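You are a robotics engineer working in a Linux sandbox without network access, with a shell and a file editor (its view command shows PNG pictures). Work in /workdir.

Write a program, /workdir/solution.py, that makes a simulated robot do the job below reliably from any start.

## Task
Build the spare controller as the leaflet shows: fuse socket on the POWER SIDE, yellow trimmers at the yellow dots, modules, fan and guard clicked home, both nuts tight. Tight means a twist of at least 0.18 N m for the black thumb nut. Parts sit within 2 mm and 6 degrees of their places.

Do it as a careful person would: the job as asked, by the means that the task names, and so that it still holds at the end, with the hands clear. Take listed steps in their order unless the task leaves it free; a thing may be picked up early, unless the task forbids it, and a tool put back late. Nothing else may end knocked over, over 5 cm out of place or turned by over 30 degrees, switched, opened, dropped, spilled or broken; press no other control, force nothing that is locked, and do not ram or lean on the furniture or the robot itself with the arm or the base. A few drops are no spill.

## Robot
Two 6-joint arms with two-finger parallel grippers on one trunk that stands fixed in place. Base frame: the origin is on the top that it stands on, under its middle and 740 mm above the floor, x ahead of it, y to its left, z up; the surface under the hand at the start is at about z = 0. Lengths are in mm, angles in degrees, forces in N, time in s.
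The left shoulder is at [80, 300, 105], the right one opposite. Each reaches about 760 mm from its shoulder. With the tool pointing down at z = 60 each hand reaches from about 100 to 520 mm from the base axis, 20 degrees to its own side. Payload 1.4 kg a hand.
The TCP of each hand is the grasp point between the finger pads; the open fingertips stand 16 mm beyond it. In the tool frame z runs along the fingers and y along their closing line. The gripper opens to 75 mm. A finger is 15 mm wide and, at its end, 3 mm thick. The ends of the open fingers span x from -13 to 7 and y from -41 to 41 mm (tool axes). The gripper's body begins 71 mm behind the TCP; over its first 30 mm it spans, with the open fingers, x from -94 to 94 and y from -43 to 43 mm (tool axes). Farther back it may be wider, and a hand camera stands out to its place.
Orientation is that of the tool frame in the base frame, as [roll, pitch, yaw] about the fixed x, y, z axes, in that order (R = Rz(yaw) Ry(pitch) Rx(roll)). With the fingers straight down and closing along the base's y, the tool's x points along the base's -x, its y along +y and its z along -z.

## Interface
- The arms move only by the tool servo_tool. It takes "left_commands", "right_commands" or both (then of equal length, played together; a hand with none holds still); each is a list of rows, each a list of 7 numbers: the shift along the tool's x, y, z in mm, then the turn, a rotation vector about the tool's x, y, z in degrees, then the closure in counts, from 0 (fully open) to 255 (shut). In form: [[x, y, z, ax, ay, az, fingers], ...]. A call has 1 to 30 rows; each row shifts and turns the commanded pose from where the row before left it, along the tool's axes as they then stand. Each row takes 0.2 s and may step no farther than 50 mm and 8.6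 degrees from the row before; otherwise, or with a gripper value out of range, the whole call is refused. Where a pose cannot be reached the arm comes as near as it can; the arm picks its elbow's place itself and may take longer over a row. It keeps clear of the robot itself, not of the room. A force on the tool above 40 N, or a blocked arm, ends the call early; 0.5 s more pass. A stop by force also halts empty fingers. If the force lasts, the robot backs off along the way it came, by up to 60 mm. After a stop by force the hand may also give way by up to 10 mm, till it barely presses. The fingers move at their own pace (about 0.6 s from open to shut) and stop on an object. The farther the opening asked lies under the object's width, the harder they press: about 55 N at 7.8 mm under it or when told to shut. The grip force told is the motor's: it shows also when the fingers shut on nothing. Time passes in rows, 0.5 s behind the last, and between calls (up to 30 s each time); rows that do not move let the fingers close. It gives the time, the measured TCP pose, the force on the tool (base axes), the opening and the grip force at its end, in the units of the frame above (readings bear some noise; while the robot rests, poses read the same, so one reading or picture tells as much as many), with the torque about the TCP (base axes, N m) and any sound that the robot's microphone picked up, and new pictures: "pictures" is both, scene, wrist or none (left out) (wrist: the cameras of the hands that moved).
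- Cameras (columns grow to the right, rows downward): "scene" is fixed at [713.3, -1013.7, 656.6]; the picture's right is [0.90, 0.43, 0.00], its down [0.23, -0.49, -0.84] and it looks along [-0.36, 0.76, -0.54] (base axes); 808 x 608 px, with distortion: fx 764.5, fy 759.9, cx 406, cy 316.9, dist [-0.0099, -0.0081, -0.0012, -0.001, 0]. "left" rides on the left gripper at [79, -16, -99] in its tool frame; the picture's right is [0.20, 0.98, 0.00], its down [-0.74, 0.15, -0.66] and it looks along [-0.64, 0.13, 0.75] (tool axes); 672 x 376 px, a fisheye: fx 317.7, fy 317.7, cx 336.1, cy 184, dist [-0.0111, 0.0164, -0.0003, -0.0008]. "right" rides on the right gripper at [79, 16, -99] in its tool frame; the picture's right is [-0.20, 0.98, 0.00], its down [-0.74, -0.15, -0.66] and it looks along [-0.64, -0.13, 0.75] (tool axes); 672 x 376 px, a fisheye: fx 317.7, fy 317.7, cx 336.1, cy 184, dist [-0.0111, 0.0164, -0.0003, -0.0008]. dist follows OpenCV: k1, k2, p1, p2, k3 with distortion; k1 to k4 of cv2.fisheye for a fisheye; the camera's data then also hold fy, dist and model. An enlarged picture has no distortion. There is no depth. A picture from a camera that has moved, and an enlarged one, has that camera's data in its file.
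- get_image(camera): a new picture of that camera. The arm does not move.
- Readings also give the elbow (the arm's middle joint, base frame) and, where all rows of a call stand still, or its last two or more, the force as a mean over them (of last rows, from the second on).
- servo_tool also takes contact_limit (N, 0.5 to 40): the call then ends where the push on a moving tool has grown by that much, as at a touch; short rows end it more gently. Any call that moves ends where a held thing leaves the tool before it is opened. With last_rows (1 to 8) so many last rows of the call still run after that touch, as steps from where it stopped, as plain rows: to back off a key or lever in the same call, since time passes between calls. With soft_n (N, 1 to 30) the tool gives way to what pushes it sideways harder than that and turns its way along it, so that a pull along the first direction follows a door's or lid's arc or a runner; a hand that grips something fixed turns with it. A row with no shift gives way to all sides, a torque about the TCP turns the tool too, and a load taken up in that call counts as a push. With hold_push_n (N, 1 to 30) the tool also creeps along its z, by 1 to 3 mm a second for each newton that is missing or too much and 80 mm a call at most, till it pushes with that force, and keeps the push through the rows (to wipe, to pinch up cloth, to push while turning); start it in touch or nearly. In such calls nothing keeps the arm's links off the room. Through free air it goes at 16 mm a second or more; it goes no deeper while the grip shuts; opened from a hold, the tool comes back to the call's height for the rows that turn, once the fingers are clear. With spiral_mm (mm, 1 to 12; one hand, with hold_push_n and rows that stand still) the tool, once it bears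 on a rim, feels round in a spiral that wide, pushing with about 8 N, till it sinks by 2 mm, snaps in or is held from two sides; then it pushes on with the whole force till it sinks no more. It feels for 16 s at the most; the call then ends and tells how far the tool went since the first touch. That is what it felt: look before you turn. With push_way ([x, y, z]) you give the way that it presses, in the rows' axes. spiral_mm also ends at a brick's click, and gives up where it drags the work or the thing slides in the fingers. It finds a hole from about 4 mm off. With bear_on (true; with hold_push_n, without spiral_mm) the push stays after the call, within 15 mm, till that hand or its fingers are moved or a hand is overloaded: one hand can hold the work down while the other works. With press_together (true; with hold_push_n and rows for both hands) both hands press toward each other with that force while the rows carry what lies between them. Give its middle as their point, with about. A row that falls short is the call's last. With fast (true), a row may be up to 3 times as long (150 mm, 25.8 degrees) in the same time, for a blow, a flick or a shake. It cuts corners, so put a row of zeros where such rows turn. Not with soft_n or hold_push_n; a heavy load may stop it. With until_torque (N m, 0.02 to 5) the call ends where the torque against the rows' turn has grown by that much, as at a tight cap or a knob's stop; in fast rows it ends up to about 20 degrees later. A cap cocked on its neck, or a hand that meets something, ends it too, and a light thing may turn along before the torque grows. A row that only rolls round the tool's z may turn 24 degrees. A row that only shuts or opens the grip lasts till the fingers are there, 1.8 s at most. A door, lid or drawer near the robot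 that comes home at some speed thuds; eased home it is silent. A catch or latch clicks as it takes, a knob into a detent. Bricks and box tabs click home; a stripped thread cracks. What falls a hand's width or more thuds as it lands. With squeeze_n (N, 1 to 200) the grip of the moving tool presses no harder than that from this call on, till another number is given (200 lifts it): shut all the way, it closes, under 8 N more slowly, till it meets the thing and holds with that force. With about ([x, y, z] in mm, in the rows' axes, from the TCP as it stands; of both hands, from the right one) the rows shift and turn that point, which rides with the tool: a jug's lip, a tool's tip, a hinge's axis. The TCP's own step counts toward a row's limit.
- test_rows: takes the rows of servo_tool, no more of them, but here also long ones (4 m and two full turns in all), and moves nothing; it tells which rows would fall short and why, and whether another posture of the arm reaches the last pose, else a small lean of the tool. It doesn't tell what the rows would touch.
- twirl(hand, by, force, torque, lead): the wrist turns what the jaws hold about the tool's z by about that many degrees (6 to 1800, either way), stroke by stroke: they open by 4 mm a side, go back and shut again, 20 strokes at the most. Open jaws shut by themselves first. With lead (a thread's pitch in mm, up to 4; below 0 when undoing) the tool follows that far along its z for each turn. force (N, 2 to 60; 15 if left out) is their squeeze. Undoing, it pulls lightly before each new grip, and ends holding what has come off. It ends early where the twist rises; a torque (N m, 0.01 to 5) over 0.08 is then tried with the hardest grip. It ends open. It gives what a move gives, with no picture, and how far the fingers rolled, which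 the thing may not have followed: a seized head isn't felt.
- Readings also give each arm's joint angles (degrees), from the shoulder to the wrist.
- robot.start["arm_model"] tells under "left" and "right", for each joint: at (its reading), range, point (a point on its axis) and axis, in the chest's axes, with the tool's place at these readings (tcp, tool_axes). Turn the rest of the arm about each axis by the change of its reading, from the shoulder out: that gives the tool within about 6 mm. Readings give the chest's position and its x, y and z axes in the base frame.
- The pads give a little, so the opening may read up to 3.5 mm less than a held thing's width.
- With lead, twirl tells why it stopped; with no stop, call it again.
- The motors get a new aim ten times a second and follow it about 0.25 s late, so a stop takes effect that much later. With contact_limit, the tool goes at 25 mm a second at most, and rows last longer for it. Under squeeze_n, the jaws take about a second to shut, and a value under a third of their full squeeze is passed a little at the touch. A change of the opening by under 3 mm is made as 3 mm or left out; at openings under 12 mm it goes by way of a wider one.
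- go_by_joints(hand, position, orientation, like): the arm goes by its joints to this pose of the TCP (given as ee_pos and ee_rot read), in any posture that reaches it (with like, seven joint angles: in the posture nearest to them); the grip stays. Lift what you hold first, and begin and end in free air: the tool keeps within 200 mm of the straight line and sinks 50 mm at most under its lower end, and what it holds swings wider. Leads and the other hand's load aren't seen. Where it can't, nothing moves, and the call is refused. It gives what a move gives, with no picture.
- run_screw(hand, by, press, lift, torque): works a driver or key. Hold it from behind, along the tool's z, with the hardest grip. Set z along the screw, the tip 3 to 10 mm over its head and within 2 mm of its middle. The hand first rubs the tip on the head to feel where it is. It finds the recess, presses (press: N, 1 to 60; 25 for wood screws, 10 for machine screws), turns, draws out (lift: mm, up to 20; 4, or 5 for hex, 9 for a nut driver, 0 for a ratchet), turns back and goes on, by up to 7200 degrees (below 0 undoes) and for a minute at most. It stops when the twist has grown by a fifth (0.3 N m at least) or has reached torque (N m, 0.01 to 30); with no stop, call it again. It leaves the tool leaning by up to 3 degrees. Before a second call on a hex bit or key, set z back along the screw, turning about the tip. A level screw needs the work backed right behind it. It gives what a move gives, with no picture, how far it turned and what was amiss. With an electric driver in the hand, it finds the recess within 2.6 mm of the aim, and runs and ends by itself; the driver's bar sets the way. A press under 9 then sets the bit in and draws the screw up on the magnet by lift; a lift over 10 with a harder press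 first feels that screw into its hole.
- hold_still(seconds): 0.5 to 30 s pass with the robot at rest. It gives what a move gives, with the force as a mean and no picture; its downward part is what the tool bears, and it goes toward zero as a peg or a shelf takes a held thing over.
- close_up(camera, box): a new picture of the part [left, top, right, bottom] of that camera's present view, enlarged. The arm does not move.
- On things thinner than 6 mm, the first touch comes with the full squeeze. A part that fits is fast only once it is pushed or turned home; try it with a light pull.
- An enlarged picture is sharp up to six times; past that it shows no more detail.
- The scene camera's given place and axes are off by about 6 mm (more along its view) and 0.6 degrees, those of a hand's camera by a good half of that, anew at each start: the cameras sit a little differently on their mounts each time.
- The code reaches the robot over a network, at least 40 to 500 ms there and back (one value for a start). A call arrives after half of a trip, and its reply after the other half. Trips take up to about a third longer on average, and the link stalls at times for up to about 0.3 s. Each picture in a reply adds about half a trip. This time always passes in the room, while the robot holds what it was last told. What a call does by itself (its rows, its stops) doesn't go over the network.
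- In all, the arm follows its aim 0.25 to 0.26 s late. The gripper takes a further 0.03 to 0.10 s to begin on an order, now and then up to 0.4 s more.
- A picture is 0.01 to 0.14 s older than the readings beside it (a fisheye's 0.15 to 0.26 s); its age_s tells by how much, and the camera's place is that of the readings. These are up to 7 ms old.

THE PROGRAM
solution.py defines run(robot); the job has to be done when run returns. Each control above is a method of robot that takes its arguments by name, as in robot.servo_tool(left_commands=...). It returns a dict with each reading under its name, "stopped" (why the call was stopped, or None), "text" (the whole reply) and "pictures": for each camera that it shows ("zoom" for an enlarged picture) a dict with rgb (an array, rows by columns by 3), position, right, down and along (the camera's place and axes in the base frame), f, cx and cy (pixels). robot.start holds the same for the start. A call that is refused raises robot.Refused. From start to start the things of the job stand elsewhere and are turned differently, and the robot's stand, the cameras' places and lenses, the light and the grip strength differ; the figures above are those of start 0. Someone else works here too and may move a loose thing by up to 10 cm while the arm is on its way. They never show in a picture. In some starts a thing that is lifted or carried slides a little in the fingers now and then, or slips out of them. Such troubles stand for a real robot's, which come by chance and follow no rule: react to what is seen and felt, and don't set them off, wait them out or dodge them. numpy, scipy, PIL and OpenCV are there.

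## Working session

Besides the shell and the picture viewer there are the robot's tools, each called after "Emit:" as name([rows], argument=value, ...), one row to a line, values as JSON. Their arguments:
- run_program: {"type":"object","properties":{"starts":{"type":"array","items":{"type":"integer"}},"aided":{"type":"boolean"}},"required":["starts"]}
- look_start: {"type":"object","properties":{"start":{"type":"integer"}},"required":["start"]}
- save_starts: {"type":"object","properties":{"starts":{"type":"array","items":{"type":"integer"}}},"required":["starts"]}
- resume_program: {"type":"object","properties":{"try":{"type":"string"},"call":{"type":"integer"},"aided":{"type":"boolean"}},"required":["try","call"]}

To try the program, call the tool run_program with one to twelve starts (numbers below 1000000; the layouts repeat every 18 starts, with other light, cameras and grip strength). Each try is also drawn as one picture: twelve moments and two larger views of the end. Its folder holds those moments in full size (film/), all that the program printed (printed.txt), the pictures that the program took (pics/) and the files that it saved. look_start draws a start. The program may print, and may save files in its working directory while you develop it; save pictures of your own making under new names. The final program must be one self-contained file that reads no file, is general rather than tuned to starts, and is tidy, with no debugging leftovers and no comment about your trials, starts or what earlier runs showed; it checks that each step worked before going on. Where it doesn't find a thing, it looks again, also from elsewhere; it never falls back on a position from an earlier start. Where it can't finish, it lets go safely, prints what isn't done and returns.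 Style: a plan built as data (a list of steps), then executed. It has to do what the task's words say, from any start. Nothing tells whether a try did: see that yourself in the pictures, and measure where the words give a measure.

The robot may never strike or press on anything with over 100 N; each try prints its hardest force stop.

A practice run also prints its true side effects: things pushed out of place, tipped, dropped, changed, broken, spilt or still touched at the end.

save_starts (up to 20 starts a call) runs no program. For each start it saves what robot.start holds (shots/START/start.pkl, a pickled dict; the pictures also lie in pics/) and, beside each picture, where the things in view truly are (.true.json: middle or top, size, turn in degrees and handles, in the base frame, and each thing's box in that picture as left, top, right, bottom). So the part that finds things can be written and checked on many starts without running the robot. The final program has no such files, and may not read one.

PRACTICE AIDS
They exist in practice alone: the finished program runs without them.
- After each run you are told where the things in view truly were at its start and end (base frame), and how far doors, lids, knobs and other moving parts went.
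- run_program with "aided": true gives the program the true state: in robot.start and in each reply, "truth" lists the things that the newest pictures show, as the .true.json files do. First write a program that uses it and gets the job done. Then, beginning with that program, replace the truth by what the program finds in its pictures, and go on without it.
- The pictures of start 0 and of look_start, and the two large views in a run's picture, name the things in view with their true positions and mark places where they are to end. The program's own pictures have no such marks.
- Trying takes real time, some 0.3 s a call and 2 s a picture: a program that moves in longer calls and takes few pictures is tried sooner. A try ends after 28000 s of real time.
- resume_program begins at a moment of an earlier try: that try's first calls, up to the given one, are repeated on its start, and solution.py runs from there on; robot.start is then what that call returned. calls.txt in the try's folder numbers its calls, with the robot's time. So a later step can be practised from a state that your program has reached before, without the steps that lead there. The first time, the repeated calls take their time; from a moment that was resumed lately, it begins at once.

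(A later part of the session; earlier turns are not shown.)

View /workdir/runs/043_start39/film.png

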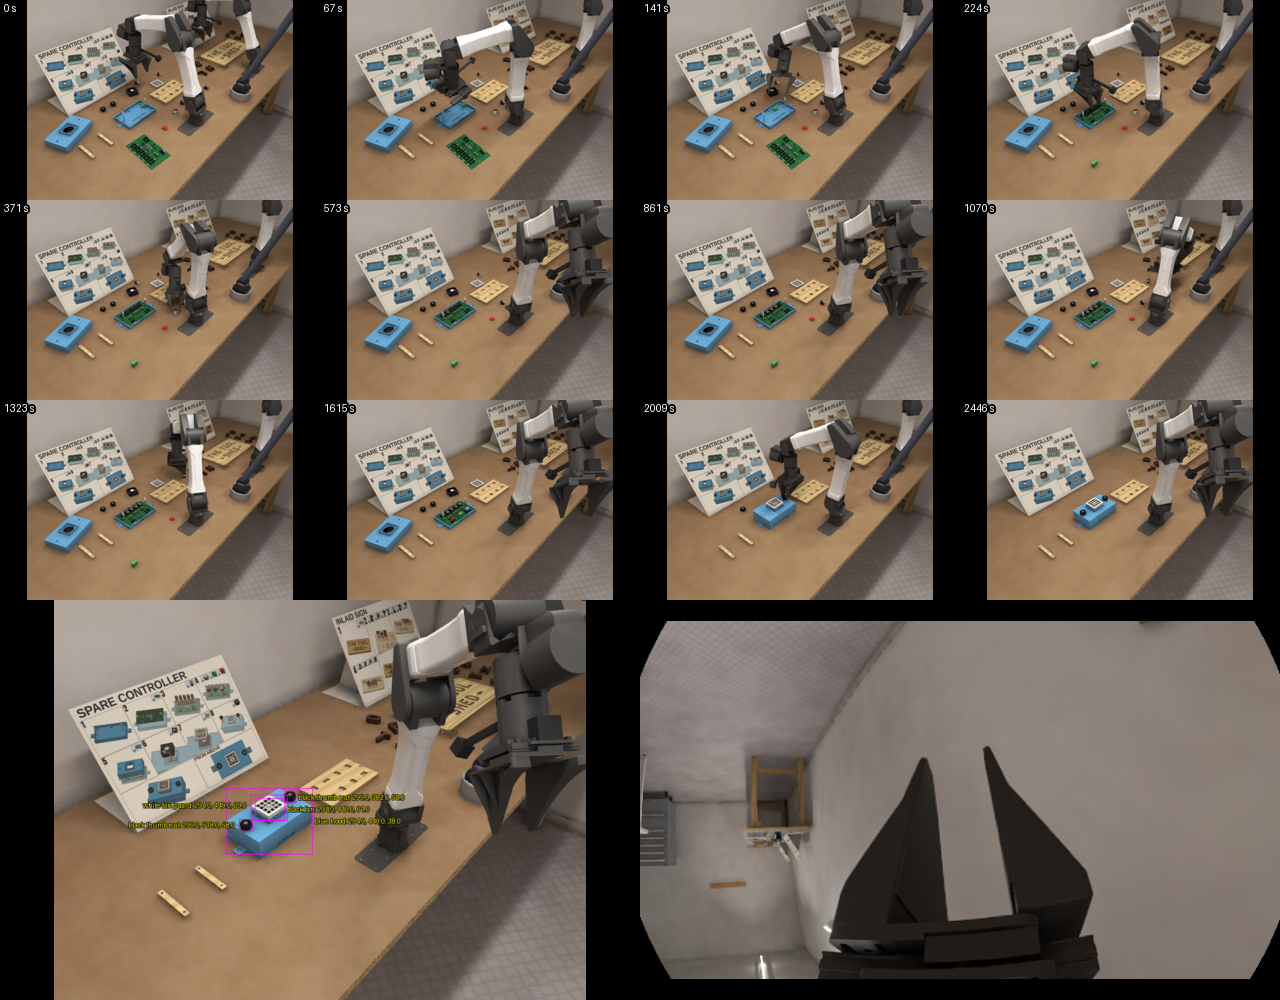

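```bash
cd /workdir; cp -r src tmp/src_043; cat src/a_head.py src/b_shape.py src/c_parts.py
```

```text
"""Builds the spare controller as its leaflet shows.

Every part is found by fitting a model of it to the pictures. A planner chains grasps and
stopovers until a part can be set on its seat from above. Lengths are in mm, angles in degrees.
"""
import itertools
import re
from contextlib import suppress
from dataclasses import dataclass, replace
from functools import cache, cached_property

import cv2
import numpy as np
from scipy.optimize import least_squares
from scipy.spatial.transform import Rotation

# ---------------------------------------------------------------- poses

UP = np.array([0.0, 0.0, 1.0])
inv = np.linalg.inv
norm = np.linalg.norm


def pose(shift=(0, 0, 0), turn=(0, 0, 0)):
    """A 4 x 4 pose from a shift and a rotation vector."""
    matrix = np.eye(4)
    matrix[:3, :3] = cv2.Rodrigues(np.radians(np.asarray(turn, float)))[0]
    matrix[:3, 3] = shift
    return matrix


def spin(x=0, y=0, z=0):
    return pose(turn=(x, y, z))


def moved(frame, shift):
    """The same pose, shifted along the outer axes."""
    return pose(shift) @ frame


def placed(frame, point):
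    """The same attitude at another point."""
    return moved(frame, np.asarray(point) - frame[:3, 3])


def turn_of(frame):
    return np.degrees(Rotation.from_matrix(frame[:3, :3]).as_rotvec())


def heading(vector):
    return np.degrees(np.arctan2(vector[1], vector[0]))


def upright(frame):
    """The level pose with the same place and heading."""
    return pose(frame[:3, 3], (0, 0, heading(frame[:3, 0])))


def angle_between(a, b):
    return np.degrees(np.arctan2(norm(np.cross(a, b)), np.dot(a, b)))


def carry(frame, points):
    """Points, given in a frame or a stack of frames, in the outer axes."""
    points = np.asarray(points, float)
    if frame.ndim == 2:
        return points @ frame[:3, :3].T + frame[:3, 3]
    return points @ frame[:, :3, :3].transpose(0, 2, 1) + frame[:, None, :3, 3]


def offset(frame, target):
    """Shift and turn, in the outer axes, that take a frame to a target."""
    return np.r_[target[:3, 3] - frame[:3, 3], turn_of(target @ inv(frame))]


def nudged(frame, step):
    """The inverse of offset."""
    return placed(spin(*step[3:]) @ frame, frame[:3, 3] + step[:3])


def aligning(a, b):
    """The least turn that lays direction a along direction b."""
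    axis = np.cross(a, b)
    return spin(*axis / (norm(axis) + 1e-12) * angle_between(a, b))


# ---------------------------------------------------------------- shapes

# Each paint's hue and its spread, and the ranges of its saturation and of its brightness over the bench's.
PAINTS = {
    "bench": (-50, 2, 0.22, 0.42, -0.8, 0.1),
    "wood": (-68, 2, 0.22, 0.5, 0.33, 1.2),
    "paper": (-60, 10, 0.03, 0.17, -0.1, 1.5),
    "black": (-40, 15, -0.12, 0.14, -3.0, -0.3),
    "metal": (-40, 10, -0.1, 0.12, -0.6, 1.5),
    "white": (-40, 10, -0.05, 0.08, 0.0, 1.5),
    "blue": (154, 4, 0.3, 0.7, -0.7, 0.7),
    "board": (212, 3, 0.25, 1.2, -1.2, 0.4),
    "green": (226, 9, 0.45, 1.4, -1.2, 0.5),
    "red": (-8, 4, 0.3, 1.6, -1.2, 1.0),
    "purple": (53, 7, 0.28, 1.1, -1.4, 0.6),
    "navy": (123, 6, 0.3, 1.1, -1.2, 0.6),
    "yellow": (-79, 3, 0.55, 1.5, -0.8, 0.7),
    "any": (0, 1e3, -9, 9, -9, 9),
    "other": (0, 1e3, -9, 9, -9, 9),
}
PAINT = {name: number for number, name in enumerate(PAINTS)}
ANY = PAINT["any"]


@dataclass
class Solid:
    """A convex body between two outlines, each counter-clockwise as seen from the top."""
    foot: np.ndarray
    top: np.ndarray
    paint: str
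    rounding: float = 0.0


def prism(outline, z, paint, rounding=0.0):
    foot, top = (np.c_[outline, np.full(len(outline), height)] for height in z)
    return Solid(foot, top, paint, rounding)


def span(half, middle=0.0):
    return middle - half, middle + half


def box(x, y, z, paint, rounding=0.0):
    return prism([(x[0], y[0]), (x[1], y[0]), (x[1], y[1]), (x[0], y[1])], z, paint, rounding)


def rod(x, y, radius, z, paint, sides=12, start=0.0):
    angles = np.radians(start + np.arange(sides) * 360 / sides)
    return prism(np.c_[x + radius * np.cos(angles), y + radius * np.sin(angles)], z, paint)


def dot(x, y, radius, z, paint, sides=12):
    """A round mark or hole in a face at height z."""
    return rod(x, y, radius, (z - 0.05, z + 0.02), paint, sides)


def walls(x, y, thick, z, paint):
    return [box(x, (y[0], y[0] + thick), z, paint), box(x, (y[1] - thick, y[1]), z, paint),
            box((x[0], x[0] + thick), y, z, paint), box((x[1] - thick, x[1]), y, z, paint)]


def shifted(frame, solid):
    return Solid(carry(frame, solid.foot), carry(frame, solid.top), solid.paint)


class Shape:
    """Painted convex solids, with their faces as planes and their edges as segments."""

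    def __init__(self, solids):
        self.solids = solids
        normals, points, paints, first, edges, sides, rounding = [], [], [], [], [], [], []
        for solid in solids:
            count, start = len(solid.foot), len(normals)
            first.append(start)
            for i in range(count):
                j = (i + 1) % count
                normals.append(np.cross(solid.top[j] - solid.foot[i], solid.top[i] - solid.foot[j]))
                points.append((solid.top[i] + solid.top[j] + solid.foot[i] + solid.foot[j]) / 4)
                edges += [(solid.foot[i], solid.foot[j]), (solid.top[i], solid.top[j]),
                          (solid.foot[j], solid.top[j])]
                sides += [(start + i, start + count), (start + i, start + count + 1),
                          (start + i, start + j)]
            for ring, sign in ((solid.foot, -1), (solid.top, 1)):
                normals.append(sign * np.cross(ring, np.roll(ring, -1, 0)).sum(0))
                points.append(ring.mean(0))
            paints += [PAINT[solid.paint]] * (count + 2)
            rounding += [solid.rounding] * 3 * count
        self.normals = np.array(normals) / norm(normals, axis=1)[:, None]
        self.levels = (self.normals * points).sum(1)
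        self.paints, self.first = np.array(paints), np.array(first + [len(normals)])
        self.edges, self.sides, self.rounding = np.array(edges), np.array(sides), np.array(rounding)
        corners = [np.r_[solid.foot, solid.top] for solid in solids]
        self.bounds = np.array([(points.min(0), points.max(0)) for points in corners])
        self.corners = np.concatenate(corners)
        self.middle = (self.corners.min(0) + self.corners.max(0)) / 2
        self.radius = norm(self.corners - self.middle, axis=1).max()

    def cast(self, eye, rays):
        """For unit rays from the eye: how far each goes, and the face that it meets (or -1)."""
        depth, face = np.full(len(rays), np.inf), np.full(len(rays), -1)
        middles = self.bounds.mean(1) - eye
        reach = (middles ** 2).sum(1) - (np.ptp(self.bounds, axis=1) ** 2).sum(1) / 4
        near = (middles @ rays.T) ** 2 >= reach[:, None]
        gaps = self.levels - self.normals @ eye
        for start, end, aimed in zip(self.first, self.first[1:], near):
            aimed = np.flatnonzero(aimed)
            slope = rays[aimed] @ self.normals[start:end].T + 1e-12
            cut = gaps[start:end] / slope
            entries = np.where(slope < 0, cut, -np.inf)
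            entry = entries.max(1)
            hit = (entry < np.where(slope > 0, cut, np.inf).min(1)) & (entry > 0)
            hit &= entry < depth[aimed]
            depth[aimed[hit]], face[aimed[hit]] = entry[hit], start + entries[hit].argmax(1)
        return depth, face

    def skin(self, pitch):
        """Points no farther apart than the pitch all over the faces, and the normal at each."""
        points, faces = [], []
        for solid, first in zip(self.solids, self.first):
            count = len(solid.foot)
            for i in range(count):
                j = (i + 1) % count
                patches = [(i, solid.foot[i], solid.foot[j], solid.top[i], solid.top[j])]
                if i < count // 2 - 1:
                    patches += [(count + k, ring[i], ring[j], ring[-1 - i], ring[-1 - j])
                                for k, ring in enumerate((solid.foot, solid.top))]
                for face, a, b, c, d in patches:
                    u, v = (np.linspace(0, 1, int(np.ceil(norm(sides, axis=1).max() / pitch)) + 1)[:, None]
                            for sides in ([b - a, d - c], [c - a, d - b]))
                    near, far = a + u * (b - a), c + u * (d - c)
                    points += list((near + v[:, None] * (far - near)).reshape(-1, 3))
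                    faces += [first + face] * len(u) * len(v)
        return np.array(points), self.normals[faces]

    def edge_points(self, edge, share, eye):
        """Points along edges, where their rounding shows them to the eye."""
        start, end = self.edges[edge, 0], self.edges[edge, 1]
        points = start + (end - start) * share[:, None]
        normals = self.normals[self.sides[edge]]
        outward = normals.sum(1)
        across = np.cross(end - start, points - eye)
        across *= np.sign((across * outward).sum(1))[:, None]
        facing = (normals * (eye - points)[:, None]).sum(2) > 0
        shown = np.where(facing.all(1)[:, None], outward, across)
        shown /= norm(shown, axis=1)[:, None] + 1e-9
        return points + self.rounding[edge, None] * (shown - outward)


# ---------------------------------------------------------------- the kit

STUD_X, STUD_TOP, RIM, POST_TOP, BOARD_TOP, SOCKET_TOP, HOOD_TOP = 68, 66, 15.5, 9.6, 1.6, 8.2, 34.7
DRIVER_SOCKETS = [(26 * column, 27) for column in range(-2, 3)]
RADIO_SOCKET, TERMINAL_SOCKET, FUSE_SOCKET = (46, -32), (0, -35), (-46, -33)


def socket(middle, half_x, half_y, paint="black"):
    return walls(span(half_x + 2.64, middle[0]), span(half_y + 2.62, middle[1]), 2.23,
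                 (BOARD_TOP, SOCKET_TOP), paint)


def both(x):
    return -x, x


BASE = Shape([
    box(span(83), span(53), (0, 3), "blue"), *walls(span(83), span(53), 3, (0, RIM), "blue"),
    box(span(105), span(12), (0, 3.2), "blue"),
    *[rod(x, y, 5, (3, POST_TOP), "blue") for x in (-70, 0, 70) for y in both(40)],
    *[rod(x, 0, 4.6, (3, 6.2), "metal") for x in both(95)],
    *[rod(x, 0, 2.45, z, paint, 8) for x in both(STUD_X)
      for z, paint in (((3, 55), "any"), ((55, STUD_TOP), "metal"))]])
BOARD = Shape([
    box(span(78), span(48), (0, BOARD_TOP), "board"),
    *[wall for middle in DRIVER_SOCKETS for wall in socket(middle, 6, 8.5)],
    *socket(RADIO_SOCKET, 9, 6), *socket(TERMINAL_SOCKET, 10, 4, "green"), *socket(FUSE_SOCKET, 8, 2),
    *[dot(x, 10.9, 2.7, BOARD_TOP, "yellow", 8) for x, _ in DRIVER_SOCKETS],
    *[dot(x, 0, 3.2, BOARD_TOP, "any") for x in both(STUD_X)],
    box(span(7, 38), span(7, -7), (BOARD_TOP, 2.8), "black"),
    *[rod(x, -8, 3.5, z, paint) for x in (-34, -46)
      for z, paint in (((BOARD_TOP, 9.4), "black"), ((9.4, 9.6), "metal"))],
    box(span(15), span(6.9, -8), (BOARD_TOP, 3.6), "metal"),
    *[box(span(0.78, x), span(6.9, -8), (BOARD_TOP, 19.4), "metal") for x in np.linspace(-14.25, 14.25, 7)]])
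DRIVER = Shape([
    box(span(6.1), span(8.5), (0, 9), "black", 0.6), box(span(8.1), span(11.05), (9, 11), "purple", 0.2),
    box(span(6.95), span(7.08, 3), (11, 14), "metal"),
    *[box(span(0.75, x), span(7.08, 3), (11, 24.1), "metal") for x in np.linspace(-6.2, 6.2, 5)],
    box(span(3.55), span(2.6, -8), (11, 14.9), "yellow", 0.5)])
RADIO = Shape([
    box(span(9), span(6), (0, 9), "black", 1.0), box(span(12.5), span(8), (9, 11.1), "navy", 0.3),
    box(span(9), span(6.2), (11.1, 20.1), "metal", 0.8)])
TERMINAL = Shape([
    box(span(10), span(4), (0, 7.7), "green", 1.0), box(span(11), span(6.5), (7.7, 21.7), "green", 1.0),
    *[rod(x, 0, 1.75, (21.7, 22.2), "any", 8) for x in (-7.5, -2.5, 2.5, 7.5)]])
FUSE = Shape([box(span(8), span(2.05), (0, 7.7), "red", 0.7), box(span(9.5), span(3.5), (7.7, 20.7), "red", 0.7)])
HOOD = Shape([
    box(span(83), span(53), (0, HOOD_TOP), "blue"), *walls(span(28.3), span(28.3), 2.9, (HOOD_TOP, 44.4), "blue"),
    dot(0, 0, 22, HOOD_TOP, "black", 24), *[dot(x, 0, 3.3, HOOD_TOP, "any") for x in both(STUD_X)]])
FAN = Shape([
    prism([(-22, -25), (22, -25), (25, -22), (25, 22), (22, 25), (-22, 25), (-25, 22), (-25, -22)],
          (0, 19.2), "black"), dot(0, 0, 9.2, 19.2, "white", 16)])
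GUARD = Shape([
    box(span(28), span(28), (0, 9.5), "white"),
    *[box(span(4.37, 11.22 * x), span(4.37, 11.22 * y), (9.45, 9.52), "any")
      for x, y in itertools.product((-1.5, -0.5, 0.5, 1.5), repeat=2)]])
LOBE = np.array([(10.82, -4.48), (13.2, -1), (13.2, 1), (10.82, 4.48)])
NUT = Shape([
    *[shifted(spin(z=turn), prism(np.r_[LOBE, -LOBE], (3.9, 14.8), "black")) for turn in np.arange(22.5, 180, 45)],
    rod(0, 0, 8.2, (0, 3.9), "black"), dot(0, 0, 4.3, 14.8, "metal"), dot(0, 0, 2.8, 14.83, "any")])
TRAY, RAIL = (Shape([box(span(x), span(y), (0, 11.9), "any"), box(span(x), span(y), (11.9, 12), "wood")])
              for x, y in ((95, 55), (45, 6)))
LEAFLET = Shape([shifted(spin(x=63), box(span(210), (0, 297), (-2, 0), "paper"))])
# The room that the leaflet's stand and the wall behind it take up.
BACKDROP = Shape([box(span(210), (10 * step, 195), (0, 20 * step + 15), "other") for step in range(14)]
                 + [box(span(3000), (200, 600), (0, 1000), "other")])


@dataclass
class Pinch:
    """Where the fingers may close on a part: their axis, and the box that the fingertips keep to."""
    axis: int
    x: tuple
    y: tuple
    z: tuple
    final: bool = True      # whether the hand's camera sees enough to fit the part when it is held so


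@dataclass(eq=False)
class Kind:
    """A kind of part. Its frame stands at the middle of its underside, as it is when fitted."""
    name: str
    shape: Shape
    key: str                # the paint by which it is spotted
    symmetry: int = 1       # how often it looks the same in a full turn
    count: int = 1
    pinches: tuple = ()
    lying: tuple = ()       # how else than upright it may be laid down
    fallen: tuple = ()      # how else it may come to rest
    lean: int = 0           # how far from upright it may be let go, and still stand
    floor: float = None     # the height at which other things may lie in it or on it

    @property
    def rests(self):
        return [np.eye(4), *self.lying]

    @property
    def turns(self):
        return [spin(z=360 * step / self.symmetry) for step in range(self.symmetry)]

    def resting(self, attitude, point, level=0.0):
        """Its pose in this attitude, with its middle over a point and its foot on a level."""
        frame = placed(attitude, (0, 0, 0))
        middle, corners = carry(frame, self.shape.middle), carry(frame, self.shape.corners)
        return moved(frame, (*(point[:2] - middle[:2]), level - corners[:, 2].min()))

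    def attitudes(self, step):
        """Every way in which it may rest, turned in such steps."""
        return [spin(z=yaw) @ rest for number, rest in enumerate([*self.rests, *self.fallen])
                for yaw in np.arange(0, 360 / (1 if number else self.symmetry), step)]

    def apart(self, a, b):
        """The angle between two of its poses, as far as they can be told apart."""
        return min(norm(turn_of(inv(a) @ b @ turn)) for turn in self.turns)


def crosswise(half, stray, z):
    """The two pinches on a square part."""
    return Pinch(0, span(half), span(stray), z), Pinch(1, span(stray), span(half), z)


ON_FLANK, ON_END_OR_HEAD = (spin(x=90),), (spin(y=90), spin(x=180))
KINDS = {kind.name: kind for kind in [
    Kind("base", BASE, "blue", 2, floor=3),
    Kind("leaflet", LEAFLET, "paper"),
    Kind("tray", TRAY, "wood", 2, floor=8),
    Kind("rail", RAIL, "wood", 2, count=2),
    Kind("board", BOARD, "board", floor=BOARD_TOP, pinches=(
        Pinch(0, span(15), span(6, -8), (4.5, 19)), Pinch(1, span(6), span(6.9, -8), (4.5, 19), final=False))),
    Kind("driver", DRIVER, "purple", count=5, lying=(spin(y=94), spin(y=-94)),
         fallen=(spin(x=94), spin(x=-94), spin(x=180)), lean=10, pinches=(
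        Pinch(0, span(7), span(5.5, 3), (14, 24.5)), Pinch(1, span(4.5), span(7.1, 3), (18, 28.5)),
        Pinch(1, span(5), span(11), (4, 16)), Pinch(2, span(4.5), span(5.5, 3), (0, 24.1)))),
    Kind("radio", RADIO, "navy", 2, lying=ON_FLANK, fallen=ON_END_OR_HEAD, lean=8, pinches=(
        Pinch(0, span(9), span(4.5), (14.6, 25)), Pinch(1, span(5.5), span(6.2), (14.2, 24.5)),
        Pinch(0, span(12.5), span(5), (4, 16)), Pinch(2, span(5.5), span(4.5), (0, 20.1)))),
    Kind("terminal block", TERMINAL, "green", 2, lying=ON_FLANK, fallen=ON_END_OR_HEAD, lean=6, pinches=(
        Pinch(0, span(11), span(4), (11, 20)), Pinch(1, span(5.5), span(6.5), (10.5, 20)),
        Pinch(2, span(5.5), span(4), (0, 22)))),
    Kind("fuse", FUSE, "red", 2, lying=ON_FLANK, fallen=ON_END_OR_HEAD, lean=6, pinches=(
        Pinch(0, span(9.5), span(2.3), (10.5, 19)), Pinch(1, span(5.5), span(3.5), (10, 19)),
        Pinch(2, span(5.5), span(2.3), (0, 20.7)))),
    Kind("hood", HOOD, "blue", 2, floor=HOOD_TOP, pinches=crosswise(28.3, 9, (36.5, 44))),
    Kind("fan", FAN, "black", 4, fallen=ON_FLANK, lean=15, pinches=crosswise(25, 9, (11.5, 19))),
    Kind("guard", GUARD, "white", 4, pinches=crosswise(28, 9, (2, 9.5))),
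    Kind("nut", NUT, "black", 8, count=2, fallen=ON_FLANK, lean=9, pinches=crosswise(12.4, 6, (4, 14))),
]}
```

```bash
cd /workdir; cat src/e_arm.py src/f_bench.py src/g_calibration.py
```

```text
# ---------------------------------------------------------------- arms

# Joints: turn, shoulder, elbow, wrist pitch, wrist side, roll; the axis of each and the link before it.
AXES = (2, 1, 1, 1, 0, 2)
LINKS = ((0, 0, 0), (20, 0, 105), (0, 0, 264), (-60, 0, 245), (0, 0, 74), (0, 0, 0))
TOOL = pose((44, 0, 166.3))
# The left arm's ranges. Turned farther inward it would meet the pole; stretched farther, it sways.
LOWEST, HIGHEST = np.array([-91, -86, 36, -86, -86, -117.0]), np.array([140, 116, 172, 87, 86, 117.0])
ENDS = np.array([180, 180, 180, 87, 87, 118])
SAG = np.array([0, 0.15, 0.08, 0, 0, 0])
FRICTION = np.array([0.17, 0.65, 0.38, 0.22, 0.27, 0.25])
FULL_OPENING = 75.0
FOLDED, PARKED = np.array([0, -20, 60, 85, 0, 0.0]), np.array([135, 0, 55, 85, 0, 0.0])
FINGER_TIP = np.array([0.55, 0, 16])
# Sections of a finger: z, then its span in x and, from the opening outward, in y.
FINGER = ((16, -4.7, 5.8, 0.06, 2.8), (-11, -31.8, 6.1, 0.6, 7.4), (-26, -50, 6.6, 1.6, 13.2),
          (-46, -93, 7.2, 2.9, 23), (-66, -93, 8, 3, 31))
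# Balls that fill the left hand: middle and radius.
HAND_BALLS = np.array([(10, 34, 0, 0), (10, -34, 0, 0), (-13, 25, -65, 26), (-13, -25, -65, 26), (-80, 26, -70, 23),
                       (-80, -26, -70, 23), (-33, 0, -106, 45), (70, -17, -119, 20)])


def turning(axis, angles):
    """A stack of turns about one of the three axes."""
    frames = np.tile(np.eye(4), np.shape(angles) + (1, 1))
    i, j = (axis + 1) % 3, (axis + 2) % 3
    frames[..., i, i] = frames[..., j, j] = np.cos(np.radians(angles))
    frames[..., j, i] = np.sin(np.radians(angles))
    frames[..., i, j] = -frames[..., j, i]
    return frames


def fingers(opening):
    solids = []
    for side in both(1):
        rings = [box((x0, x1), sorted((side * (opening / 2 + y0), side * (opening / 2 + y1))), (z, z), "black").top
                 for z, x0, x1, y0, y1 in FINGER]
        solids += [Solid(foot, top, "black") for top, foot in zip(rings, rings[1:])]
    return solids


def hand_body(side):
    """Plate, motor and camera, in the tool frame."""
    camera = box(span(11.5), span(15, -16 * side), span(11.5), "other")
    return [box((-94, 8), span(43), (-85, -58), "other"), box((-92, -72), span(15), (-102, -80), "other"),
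            rod(-44, 0, 33, (-200, -80), "other", 8), box((-15, 85), span(12, -8 * side), (-118, -103), "other"),
            shifted(pose((89, 0, -101), (0, 45, 0)), camera)]


ARM_LINKS = [Shape(solids) for solids in (
    [rod(0, 0, 48, (0, 140), "other", 8)], [box(span(40), span(42), (-40, 300), "other")],
    [box((-92, 40), span(44), (-40, 70), "other"), box((-92, -28), span(34), (0, 280), "other")],
    [box((-48, 40), span(44), (-40, 110), "other")], [box(span(42), span(38), (-36, 60), "other")])]
STAND = Shape([
    rod(0, 0, 54, (0, 45), "other"), rod(0, 0, 42, (0, 140), "other", 8),
    shifted(pose((0, 0, 90), (0, -17, 0)), rod(0, 0, 28, (0, 480), "other", 8)),
    box((-200, -75), span(80), (520, 630), "other"),
    *[box(span(37, 60), span(101, y), (0, 3), "other") for y in both(300)]])


class Trouble(Exception):
    """An action did not go as planned."""


class Link:
    """Passes calls on to the robot, and notes whether it hears a part click home."""

    def __init__(self, robot):
        self.robot, self.start, self.clicked = robot, robot.start, False

    def __getattr__(self, control):
        def call(**arguments):
            try:
                reply = getattr(self.robot, control)(**arguments)
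            except self.robot.Refused as refusal:
                raise Trouble(f"{control} was refused: {refusal}") from refusal
            self.clicked |= bool(re.search("heard:.*(snap|click)", reply["text"]))
            return reply
        return call


class Arm:
    """One arm. Its joints and poses are the true ones, as far as its trim is known."""

    def __init__(self, robot, name):
        self.robot, self.name, self.side = robot, name, 1 if name == "left" else -1
        self.foot = np.array([60.0, 300.0 * self.side, 0.0])
        self.reply, self.lens = robot.start, robot.start["pictures"][name]
        self.trim = np.zeros(6)
        self.mount = self.given_mount = inv(self.read_pose) @ camera_pose(self.lens)
        self.grey = grey_tone(self.lens["rgb"])
        self.parked = PARKED * (self.side, 1, 1, 1, 1, 1)
        self.command, self.closure, self.calibrated = None, 0, False
        self.held, self.hold = None, None       # the thing in the hand, and its pose in the tool frame

    def frames(self, joints):
        """The frames of the six links and the tool, for joints or a stack of them."""
        frames = [pose(self.foot)]
        for axis, link, angles in zip(AXES, LINKS, np.moveaxis(joints, -1, 0)):
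            frames.append(frames[-1] @ pose(link) @ turning(axis, angles))
        return frames[1:] + [frames[-1] @ TOOL]

    def tool_at(self, joints):
        return self.frames(joints)[-1]

    def solve(self, tools):
        """The joints for a tool pose or a stack of them; not numbers where the arm is too short."""
        wrist = (tools @ inv(TOOL))[..., :3, 3] - self.foot - 105 * UP
        turn = np.degrees(np.arctan2(wrist[..., 1], wrist[..., 0]))
        tools = turning(2, -turn) @ tools
        side = -np.degrees(np.arcsin(np.clip(tools[..., 1, 2], -1, 1)))
        pitch = np.arctan2(tools[..., 0, 2], tools[..., 2, 2]) % (2 * np.pi)
        out = norm(wrist[..., :2], axis=-1) - 20 - 74 * np.sin(pitch)
        up = wrist[..., 2] - 74 * np.cos(pitch)
        upper, fore = 264, np.hypot(60, 245)
        cosine = (out ** 2 + up ** 2 - upper ** 2 - fore ** 2) / (2 * upper * fore)
        bend = np.arccos(np.where(abs(cosine) < 0.985, cosine, np.nan))
        shoulder = np.degrees(np.arctan2(out, up) - np.arctan2(fore * np.sin(bend), upper + fore * cosine))
        elbow, pitch = np.degrees(bend + np.arctan2(60, 245)), np.degrees(pitch)
        rolled = turning(0, -side) @ turning(1, -pitch) @ tools
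        roll = np.degrees(np.arctan2(rolled[..., 1, 0], rolled[..., 0, 0]))
        return np.stack([turn, shoulder, elbow, pitch - shoulder - elbow, side, roll], -1)

    def elbowroom(self, joints):
        """For a stack of joints: how far the hand keeps from the arm's foot, upper arm and axis."""
        frames = self.frames(joints)
        middles = HAND_BALLS[:, :3] * (1, self.side, 1)
        foot = norm(np.maximum(abs(carry(frames[-1], middles) - self.foot) - (42, 116, 76), 0), axis=2)
        upper = norm(np.minimum(carry(inv(frames[1]) @ frames[-1], middles) - (14.5, 0, 0), (1e3, 1e3, 0)), axis=2)
        return np.minimum((np.minimum(foot, upper - 35) - HAND_BALLS[:, 3]).min(1) - 4,
                          (inv(frames[0]) @ frames[4])[:, 0, 3] - 50)

    def leeway(self, joints):
        """How far the nearest joint is from its end, or the hand from the arm itself; below 0 if out of reach."""
        stack = np.atleast_2d(joints - self.trim)
        mirrored = stack * (self.side, 1, 1, 1, 1, 1)
        leeway = np.nan_to_num(np.minimum(mirrored - LOWEST, HIGHEST - mirrored).min(1), nan=-99)
        folded = (leeway > 0) & (stack[:, 2] > 95)
        if folded.any():
            leeway[folded] = np.minimum(leeway[folded], self.elbowroom(stack[folded]) / 2)
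        return leeway.reshape(joints.shape[:-1])

    def bodies(self, joints):
        """The shapes that make up the arm, with their poses."""
        frames = self.frames(joints)
        return [*zip(ARM_LINKS, frames), (Shape(hand_body(self.side) + fingers(self.opening)), frames[-1])]

    def above(self, tool, height):
        """Joints so far above a tool pose."""
        return self.rise(self.solve(tool), height)[-1]

    def rise(self, joints, height):
        """Joints on a way up from these: straight up where the arm can, else by the shoulder or the elbow."""
        path, steps = [joints], int(np.ceil(height / 8))
        for _ in range(steps):
            last, frames = path[-1], self.frames(path[-1])
            options = [self.solve(moved(frames[-1], height / steps * UP))]
            for joint in (1, 2):
                lever = carry(inv(frames[0]), frames[-1][:3, 3])[0] - carry(inv(frames[0]), frames[joint][:3, 3])[0]
                options.append(last - np.eye(6)[joint] * np.degrees(height / steps / max(lever, 70)))
            least = min(1, self.leeway(last)) - 1e-6
            path.append(next((each for each in options if self.leeway(each) > least and abs(each - last).max() < 7), last))
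        return path

    def read(self, name):
        return self.reply[f"{self.name}_{name}"]

    @property
    def read_pose(self):
        frame = pose(self.read("ee_pos"))
        frame[:3, :3] = Rotation.from_euler("xyz", self.read("ee_rot"), degrees=True).as_matrix()
        return frame

    @property
    def read_joints(self):
        return self.solve(self.read_pose)

    @property
    def joints(self):
        return self.read_joints + self.trim

    @property
    def tool(self):
        return self.tool_at(self.joints)

    @property
    def opening(self):
        return self.read("gripper_width")

    def rolled(self, tool):
        """How far the hand has turned on from a tool pose, about its z."""
        roll = self.joints[5] - self.solve(tool)[5]
        return roll + heading((inv(tool @ spin(z=roll)) @ self.tool)[:3, 0])

    def relax(self):
        """Sets the command to where the arm is, which ends any push."""
        self.command = self.read_joints
        with suppress(Trouble):
            self.reply = self.robot.go_by_joints(hand=self.name, position=self.read("ee_pos"),
                                                 orientation=self.read("ee_rot"), like=self.read("joint angles"))

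    def send(self, steps, **options):
        rows = [[*map(float, step), self.closure] for step in steps]
        self.reply = self.robot.servo_tool(**{f"{self.name}_commands": rows}, **options)
        ended = bool(self.reply["stopped"]) or "out of reach" in self.reply["text"]
        if ended or "hold_push_n" in options:
            self.command = None
        return not ended

    def lead(self, command, way):
        """What to add to a command, so that joints that go this way overcome their friction."""
        lag = np.clip(command - self.read_joints + SAG, -1.3 * FRICTION, 1.3 * FRICTION)
        moving = np.sign(way) * np.maximum(np.sign(way) * lag, 0.85 * FRICTION)
        share = np.clip(abs(way) / 0.08 - 0.5, 0, 1)
        return share * moving + (1 - share) * lag - SAG

    def follow(self, path, stride=45.0, **options):
        """Goes through these joints by rows no longer than the stride; False if the call ended early."""
        if not np.isfinite(path).all():
            raise Trouble(f"the {self.name} arm is too short")
        if self.command is None:
            self.relax()
        path = [self.read_joints] + [joints - self.trim for joints in path]
        commands = [joints + self.lead(self.command, joints - last) for last, joints in zip(path, path[1:])]
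        rows = []
        for command in np.clip(commands, -ENDS, ENDS):
            for count in itertools.count(1):
                tools = self.tool_at(np.linspace(self.command, command, count + 1))
                steps = np.array([np.r_[step[:3, 3], turn_of(step)] for step in inv(tools[:-1]) @ tools[1:]])
                if norm(steps[:, :3], axis=1).max() <= stride and norm(steps[:, 3:], axis=1).max() <= 8.4:
                    break
            rows += list(steps)
            self.command = command
        return all(self.send(rows[first:first + 30], **options) for first in range(0, len(rows), 30))

    def settle(self, joints, within=0.5, tries=3):
        """Creeps up on these joints until the tool is within so many mm of where they put it."""
        for _ in range(tries):
            miss = offset(self.tool, self.tool_at(joints))
            if norm(miss[:3]) < within and norm(miss[3:]) < within:
                return
            if not self.follow([joints], stride=max(norm(miss[:3]) / 2, 3)):
                raise Trouble("the hand met something")

    def bear_down(self, force, **options):
        self.send(np.zeros((8, 6)), hold_push_n=force, push_way=(-UP @ self.tool[:3, :3]).tolist(), **options)

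    def open_to(self, opening, now=True):
        self.closure = int(np.clip(round(255 * (1 - opening / FULL_OPENING)), 0, 255))
        if now:
            self.send([np.zeros(6)])

    def view(self, point, radius):
        """An enlarged picture from the hand's camera of what lies within a radius of a point."""
        seen = carry(inv(self.tool @ self.mount), point)
        angle = np.arctan2(norm(seen[:2]), seen[2])
        bent = angle * np.polyval([*self.lens["dist"][::-1], 1], angle ** 2)
        middle = (self.lens["cx"], self.lens["cy"]) + self.lens["f"] * bent * seen[:2] / (norm(seen[:2]) + 1e-9)
        size = np.array(self.lens["rgb"].shape[1::-1])
        half = np.clip(self.lens["f"] * np.arctan(radius / norm(seen)), 45, (250, size[1] / 2)).astype(int)
        middle = np.clip(middle, half, size - half).astype(int)
        frame = np.r_[middle - half, middle + half].tolist()
        picture = self.robot.close_up(camera=self.name, box=frame)["pictures"]["zoom"]
        camera = self.tool @ self.mount @ inv(self.read_pose @ self.given_mount) @ camera_pose(picture)
        return View(picture, camera, exposed(picture["rgb"], self.grey))

    def find_mount(self):
        """Corrects the place of the hand's camera by where it sees the fingertips."""
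        view, tool = self.view(self.tool[:3, 3], 60), self.tool
        view.size[1] = min(view.size[1], view.project(carry(tool, [(6, 45, -30), (6, -45, -30)]))[:, 1].min())
        shape = Shape(fingers(self.opening))
        starts = [tool @ pose(shift) for shift in np.r_[np.zeros((1, 3)), 4 * np.eye(3), -4 * np.eye(3)]]
        first = max((view.refine(shape, start, (4, 0.3), 5, 300) for start in starts), key=lambda fit: fit.score)
        fit = view.refine(shape, placed(tool, first.pose[:3, 3]), (2.5, 0.3), 1.5)
        DEV("mount", view, [(shape, fit)], offset(np.eye(4), inv(tool) @ fit.pose))
        if fit.score > 0.4:
            self.mount = inv(fit.pose) @ tool @ self.mount
        return fit.score > 0.4


# ---------------------------------------------------------------- the bench

MAP_CORNER, MAP_SIZE = np.array([-500, -1000]), (1500, 2000)
CLUTTER_HEIGHT = 22
GOOD_FIT = 0.42


@dataclass(eq=False)
class Thing:
    kind: Kind
    pose: np.ndarray
    error: float = 4.0      # how far off its pose may be
    seated: bool = False

    @property
    def middle(self):
        return carry(self.pose, self.kind.shape.middle)

    @property
    def foot(self):
        return carry(self.pose, self.kind.shape.corners)[:, 2].min()

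    def towing_point(self, way):
        """A point on its top, so far back that a pull along this way does not tip it."""
        corners = carry(self.pose, self.kind.shape.corners) - self.middle
        half = min(abs(corners @ way).max(), 1 / abs(way @ self.pose[:3, :3] / np.ptp(self.kind.shape.corners, axis=0) * 2).max())
        return self.middle + corners[:, 2].max() * UP + way * np.clip(half - 3.2 * corners[:, 2].max(), 4 - half, 0)

    def spans(self, point):
        """Whether a point lies over or under it."""
        return (abs(carry(inv(self.pose), point))[:2] < self.kind.shape.bounds[0, 1, :2]).all()


def on_map(grid, points):
    cells = np.clip(np.round(points[..., :2] - MAP_CORNER).astype(int), 0, np.array(MAP_SIZE) - 1)
    return grid[cells[..., 1], cells[..., 0]]


def nearest(kind, frame, reference):
    """Of the poses in which a part looks the same, the one nearest to a reference."""
    return min((frame @ turn for turn in kind.turns), key=lambda each: norm(turn_of(inv(reference) @ each)))


def levelled(view, kind, fit):
    """The fit of a part that rests level, if that does about as well."""
    for rest, turn in itertools.product([*kind.rests, *kind.fallen], kind.turns):
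        up = (fit.pose @ turn)[:3, :3] @ rest[2, :3]
        if angle_between(up, UP) < 6 and kind.shape.radius < 45:
            middle = carry(fit.pose, kind.shape.middle)
            guess = pose(middle) @ aligning(up, UP) @ pose(-middle) @ fit.pose
            level = view.refine(kind.shape, guess, (5, 5, 3, 0.5, 0.5, 5), 1)
            return level if level.score > fit.score - 0.06 else fit
    return fit


class Bench:
    """What is known of the things on the bench, and of the room that they leave."""

    def __init__(self, arms):
        self.arms, self.things = arms, []
        self.seen, self.bare = np.zeros((2, *MAP_SIZE[::-1]), bool)

    def all(self, name):
        return [thing for thing in self.things if thing.kind.name == name]

    def one(self, name):
        return self.all(name)[0]

    def lacks(self, name):
        return KINDS[name].count - len(self.all(name))

    def loose(self, name=None):
        held = [arm.held for arm in self.arms]
        return [thing for thing in (self.all(name) if name else self.things)
                if thing.kind.pinches and not thing.seated and thing not in held]

    def fixtures(self):
        return [(STAND, np.eye(4))] + [(BACKDROP, leaflet.pose) for leaflet in self.all("leaflet")]

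    def veil(self, view, *but):
        """Tells a view what may hide things in it."""
        things = [(thing.kind.shape, thing.pose) for thing in self.things if thing not in but]
        view.blockers = self.fixtures() + things + view.arms

    def level(self, point, *but):
        """The height at which a thing would lie at this point."""
        return max([thing.pose[2, 3] + thing.kind.floor for thing in self.things
                    if thing.kind.floor and thing not in but and thing.spans(point)], default=0.0)

    def put(self, thing, frame):
        """Notes where a loose thing was seen. Its height is known better than the cameras tell it."""
        thing.pose = frame
        gap = thing.foot - (self.level(thing.middle, thing) if thing.kind.shape.radius < 45 else 0)
        propped = thing.kind.name == "board" and gap > 3
        if abs(gap) < 8 + 4 * thing.error and not propped:
            thing.pose = moved(frame, -gap * UP)

    def heights(self, arm, *but, clutter=CLUTTER_HEIGHT):
        """A map of the heights that this arm's hand has to clear."""
        others = [body for other in self.arms for body in other.bodies(other.parked)[:1 if other is arm else None]]
        bodies = [(shape, frame, 8.0) for shape, frame in self.fixtures() + others]
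        bodies += [(thing.kind.shape, thing.pose, thing.error) for thing in self.things
                   if thing not in (*but, arm.held) and thing.kind.name != "leaflet"]
        solids = [(carry(frame, np.r_[solid.foot, solid.top]), margin)
                  for shape, frame, margin in bodies for solid in shape.solids]
        grid = np.float32(self.seen & ~self.bare) * clutter
        layer = np.zeros_like(grid)
        for corners, margin in sorted(solids, key=lambda solid: solid[0][:, 2].max()):
            paint_over(layer, corners[:, :2] - MAP_CORNER, corners[:, 2].max(), margin)
        return np.maximum(grid, layer)

    def chart(self, view):
        """Notes where the view shows bare bench, and where something unknown."""
        self.veil(view)
        ground = inv(view.camera) @ pose((*MAP_CORNER, 4))
        seen, bare = (cv2.warpPerspective(np.uint8(mask), view.lens @ ground[:3, [0, 1, 3]], MAP_SIZE,
                                          flags=cv2.WARP_INVERSE_MAP | cv2.INTER_NEAREST)
                      for mask in (~view.covered(margin=8), view.bench > 0.5))
        ahead = np.add.outer(ground[2, 1] * np.arange(MAP_SIZE[1]), ground[2, 0] * np.arange(MAP_SIZE[0]))
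        seen = (seen > 0) & (ahead + ground[2, 3] > 0)
        odd = cv2.morphologyEx(np.uint8(seen & (bare == 0)), cv2.MORPH_OPEN, np.ones((7, 7)))
        self.seen |= seen
        self.bare[seen] = odd[seen] == 0

    def taken(self, thing):
        """Whether a thing of about this size is known in its place already."""
        radius = thing.kind.shape.radius
        return any(norm(other.middle - thing.middle) < (0.9 if other.kind is thing.kind else 0.6) * radius
                   for other in self.things if 0.5 < other.kind.shape.radius / radius < 2)

    def within_station(self, point):
        bases = self.all("base")
        return not bases or norm(point[:2] - bases[0].middle[:2]) < 560

    def sightings(self, view, kind, close):
        """Fits of a kind of part to the unexplained patches of its paint, the best first."""
        radius, fits = kind.shape.radius, []
        give = 1 if radius < 30 or kind.name in ("base", "board", "hood") else 0.3 if close else 0.03
        spread = (radius / 2, radius / 2, 4 if close else give * (1.5 + radius / 25), 3 * give, 3 * give, 15)
        for pixel in view.seeds(kind)[:12]:
            level = self.level(view.on_level(pixel, 12)[0]) if radius < 45 else 0
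            point = view.on_level(pixel, level + 10)[0]
            if not self.within_station(point):
                continue
            attitudes = kind.attitudes(15 if radius < 45 else 7.5)
            fit = view.locate(kind, [kind.resting(each, point, level) for each in attitudes], 0.8 * radius, spread)
            if close and fit.score < 0.65 and fit.paints > 0.3 and (kind.lying or kind.name == "board"):
                leans = [spin(z=way) @ spin(x=25 if kind.lying else 8) @ spin(z=-way) for way in range(0, 360, 60)]
                guesses = [kind.resting(lean @ each, point, level) for lean in leans for each in attitudes]
                leaning = view.locate(kind, guesses, 0.8 * radius, (10, 10, 4, 12, 12, 15), keep=10)
                fit = leaning if leaning.score > fit.score + 0.05 else fit
            fits.append(levelled(view, kind, fit) if close else fit)
        return sorted(fits, key=lambda fit: -fit.score * fit.shown ** 0.5)

    def spot(self, view, name, close=False):
        """Adds such things of a kind as are lacking and show in the view."""
        kind = KINDS[name]
        if not self.lacks(name):
            return
        self.veil(view)
        for fit in self.sightings(view, kind, close):
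            thing = Thing(kind, fit.pose, 1.5 if close else 5.0)
            self.put(thing, fit.pose)
            if fit.score * fit.shown ** 0.5 > GOOD_FIT and fit.shown > 0.5 and self.lacks(name) and not self.taken(thing):
                self.things.append(thing)
                DEV("spot " + name, view, [(kind.shape, fit)], np.r_[thing.middle, fit.pose[2, 3] - thing.pose[2, 3]], quiet=True)

    def spot_leaflet(self, view):
        """The leaflet leans somewhere along a long side of the base."""
        self.veil(view)
        base = self.one("base")
        level = pose(base.middle * (1, 1, 0), (0, 0, heading(base.pose[:3, 0])))
        guesses = [level @ turn @ pose((x, y, 0)) for turn in base.kind.turns
                   for x in (-40, 0, 40) for y in range(190, 260, 20)]
        fit = max((view.refine(LEAFLET, guess, (20, 20, 0.1, 0.1, 0.1, 5), 20, 200) for guess in guesses),
                  key=lambda fit: fit.score * fit.shown ** 0.5)
        if fit.score < 0.1:
            raise Trouble("the leaflet is not to be seen")
        self.things.append(Thing(KINDS["leaflet"], fit.pose))


# ---------------------------------------------------------------- calibration

class Calibration:
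    """Finds the arms' trims and the base's place from sightings of the base."""
    SPREAD = np.r_[[1, 1.5, 1.5, 3, 3, 3] * 2, 12, 12, 2]

    def __init__(self, arms, base_pose):
        self.arms, self.sightings = arms, []
        self.prior = self.state = np.r_[np.zeros(12), base_pose[:2, 3], heading(base_pose[:3, 0])]

    @staticmethod
    def base(state):
        return pose((*state[12:14], 0), (0, 0, state[14]))

    def misses(self, state):
        misses = [(state - self.prior) / self.SPREAD]
        for arm, joints, seen, weights in self.sightings:
            frame = arm.tool_at(joints + state[6 * self.arms.index(arm):][:6]) @ seen
            misses.append(weights @ min((offset(frame @ turn, self.base(state)) for turn in KINDS["base"].turns),
                                        key=lambda miss: norm(miss[3:])))
        return np.concatenate(misses)

    def add(self, arm, seen, spread):
        """Takes in a sighting, trims the arms, and gives the base's pose."""
        slack = np.diag([1.2] * 3 + [0.3] * 3) ** 2
        self.sightings.append((arm, arm.read_joints, inv(arm.tool) @ seen, inv(np.linalg.cholesky(spread + slack))))
        self.state = least_squares(self.misses, self.state, x_scale=self.SPREAD, loss="soft_l1", f_scale=2).x
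        for number, each in enumerate(self.arms):
            each.trim = self.state[6 * number:][:6]
        return self.base(self.state)
```

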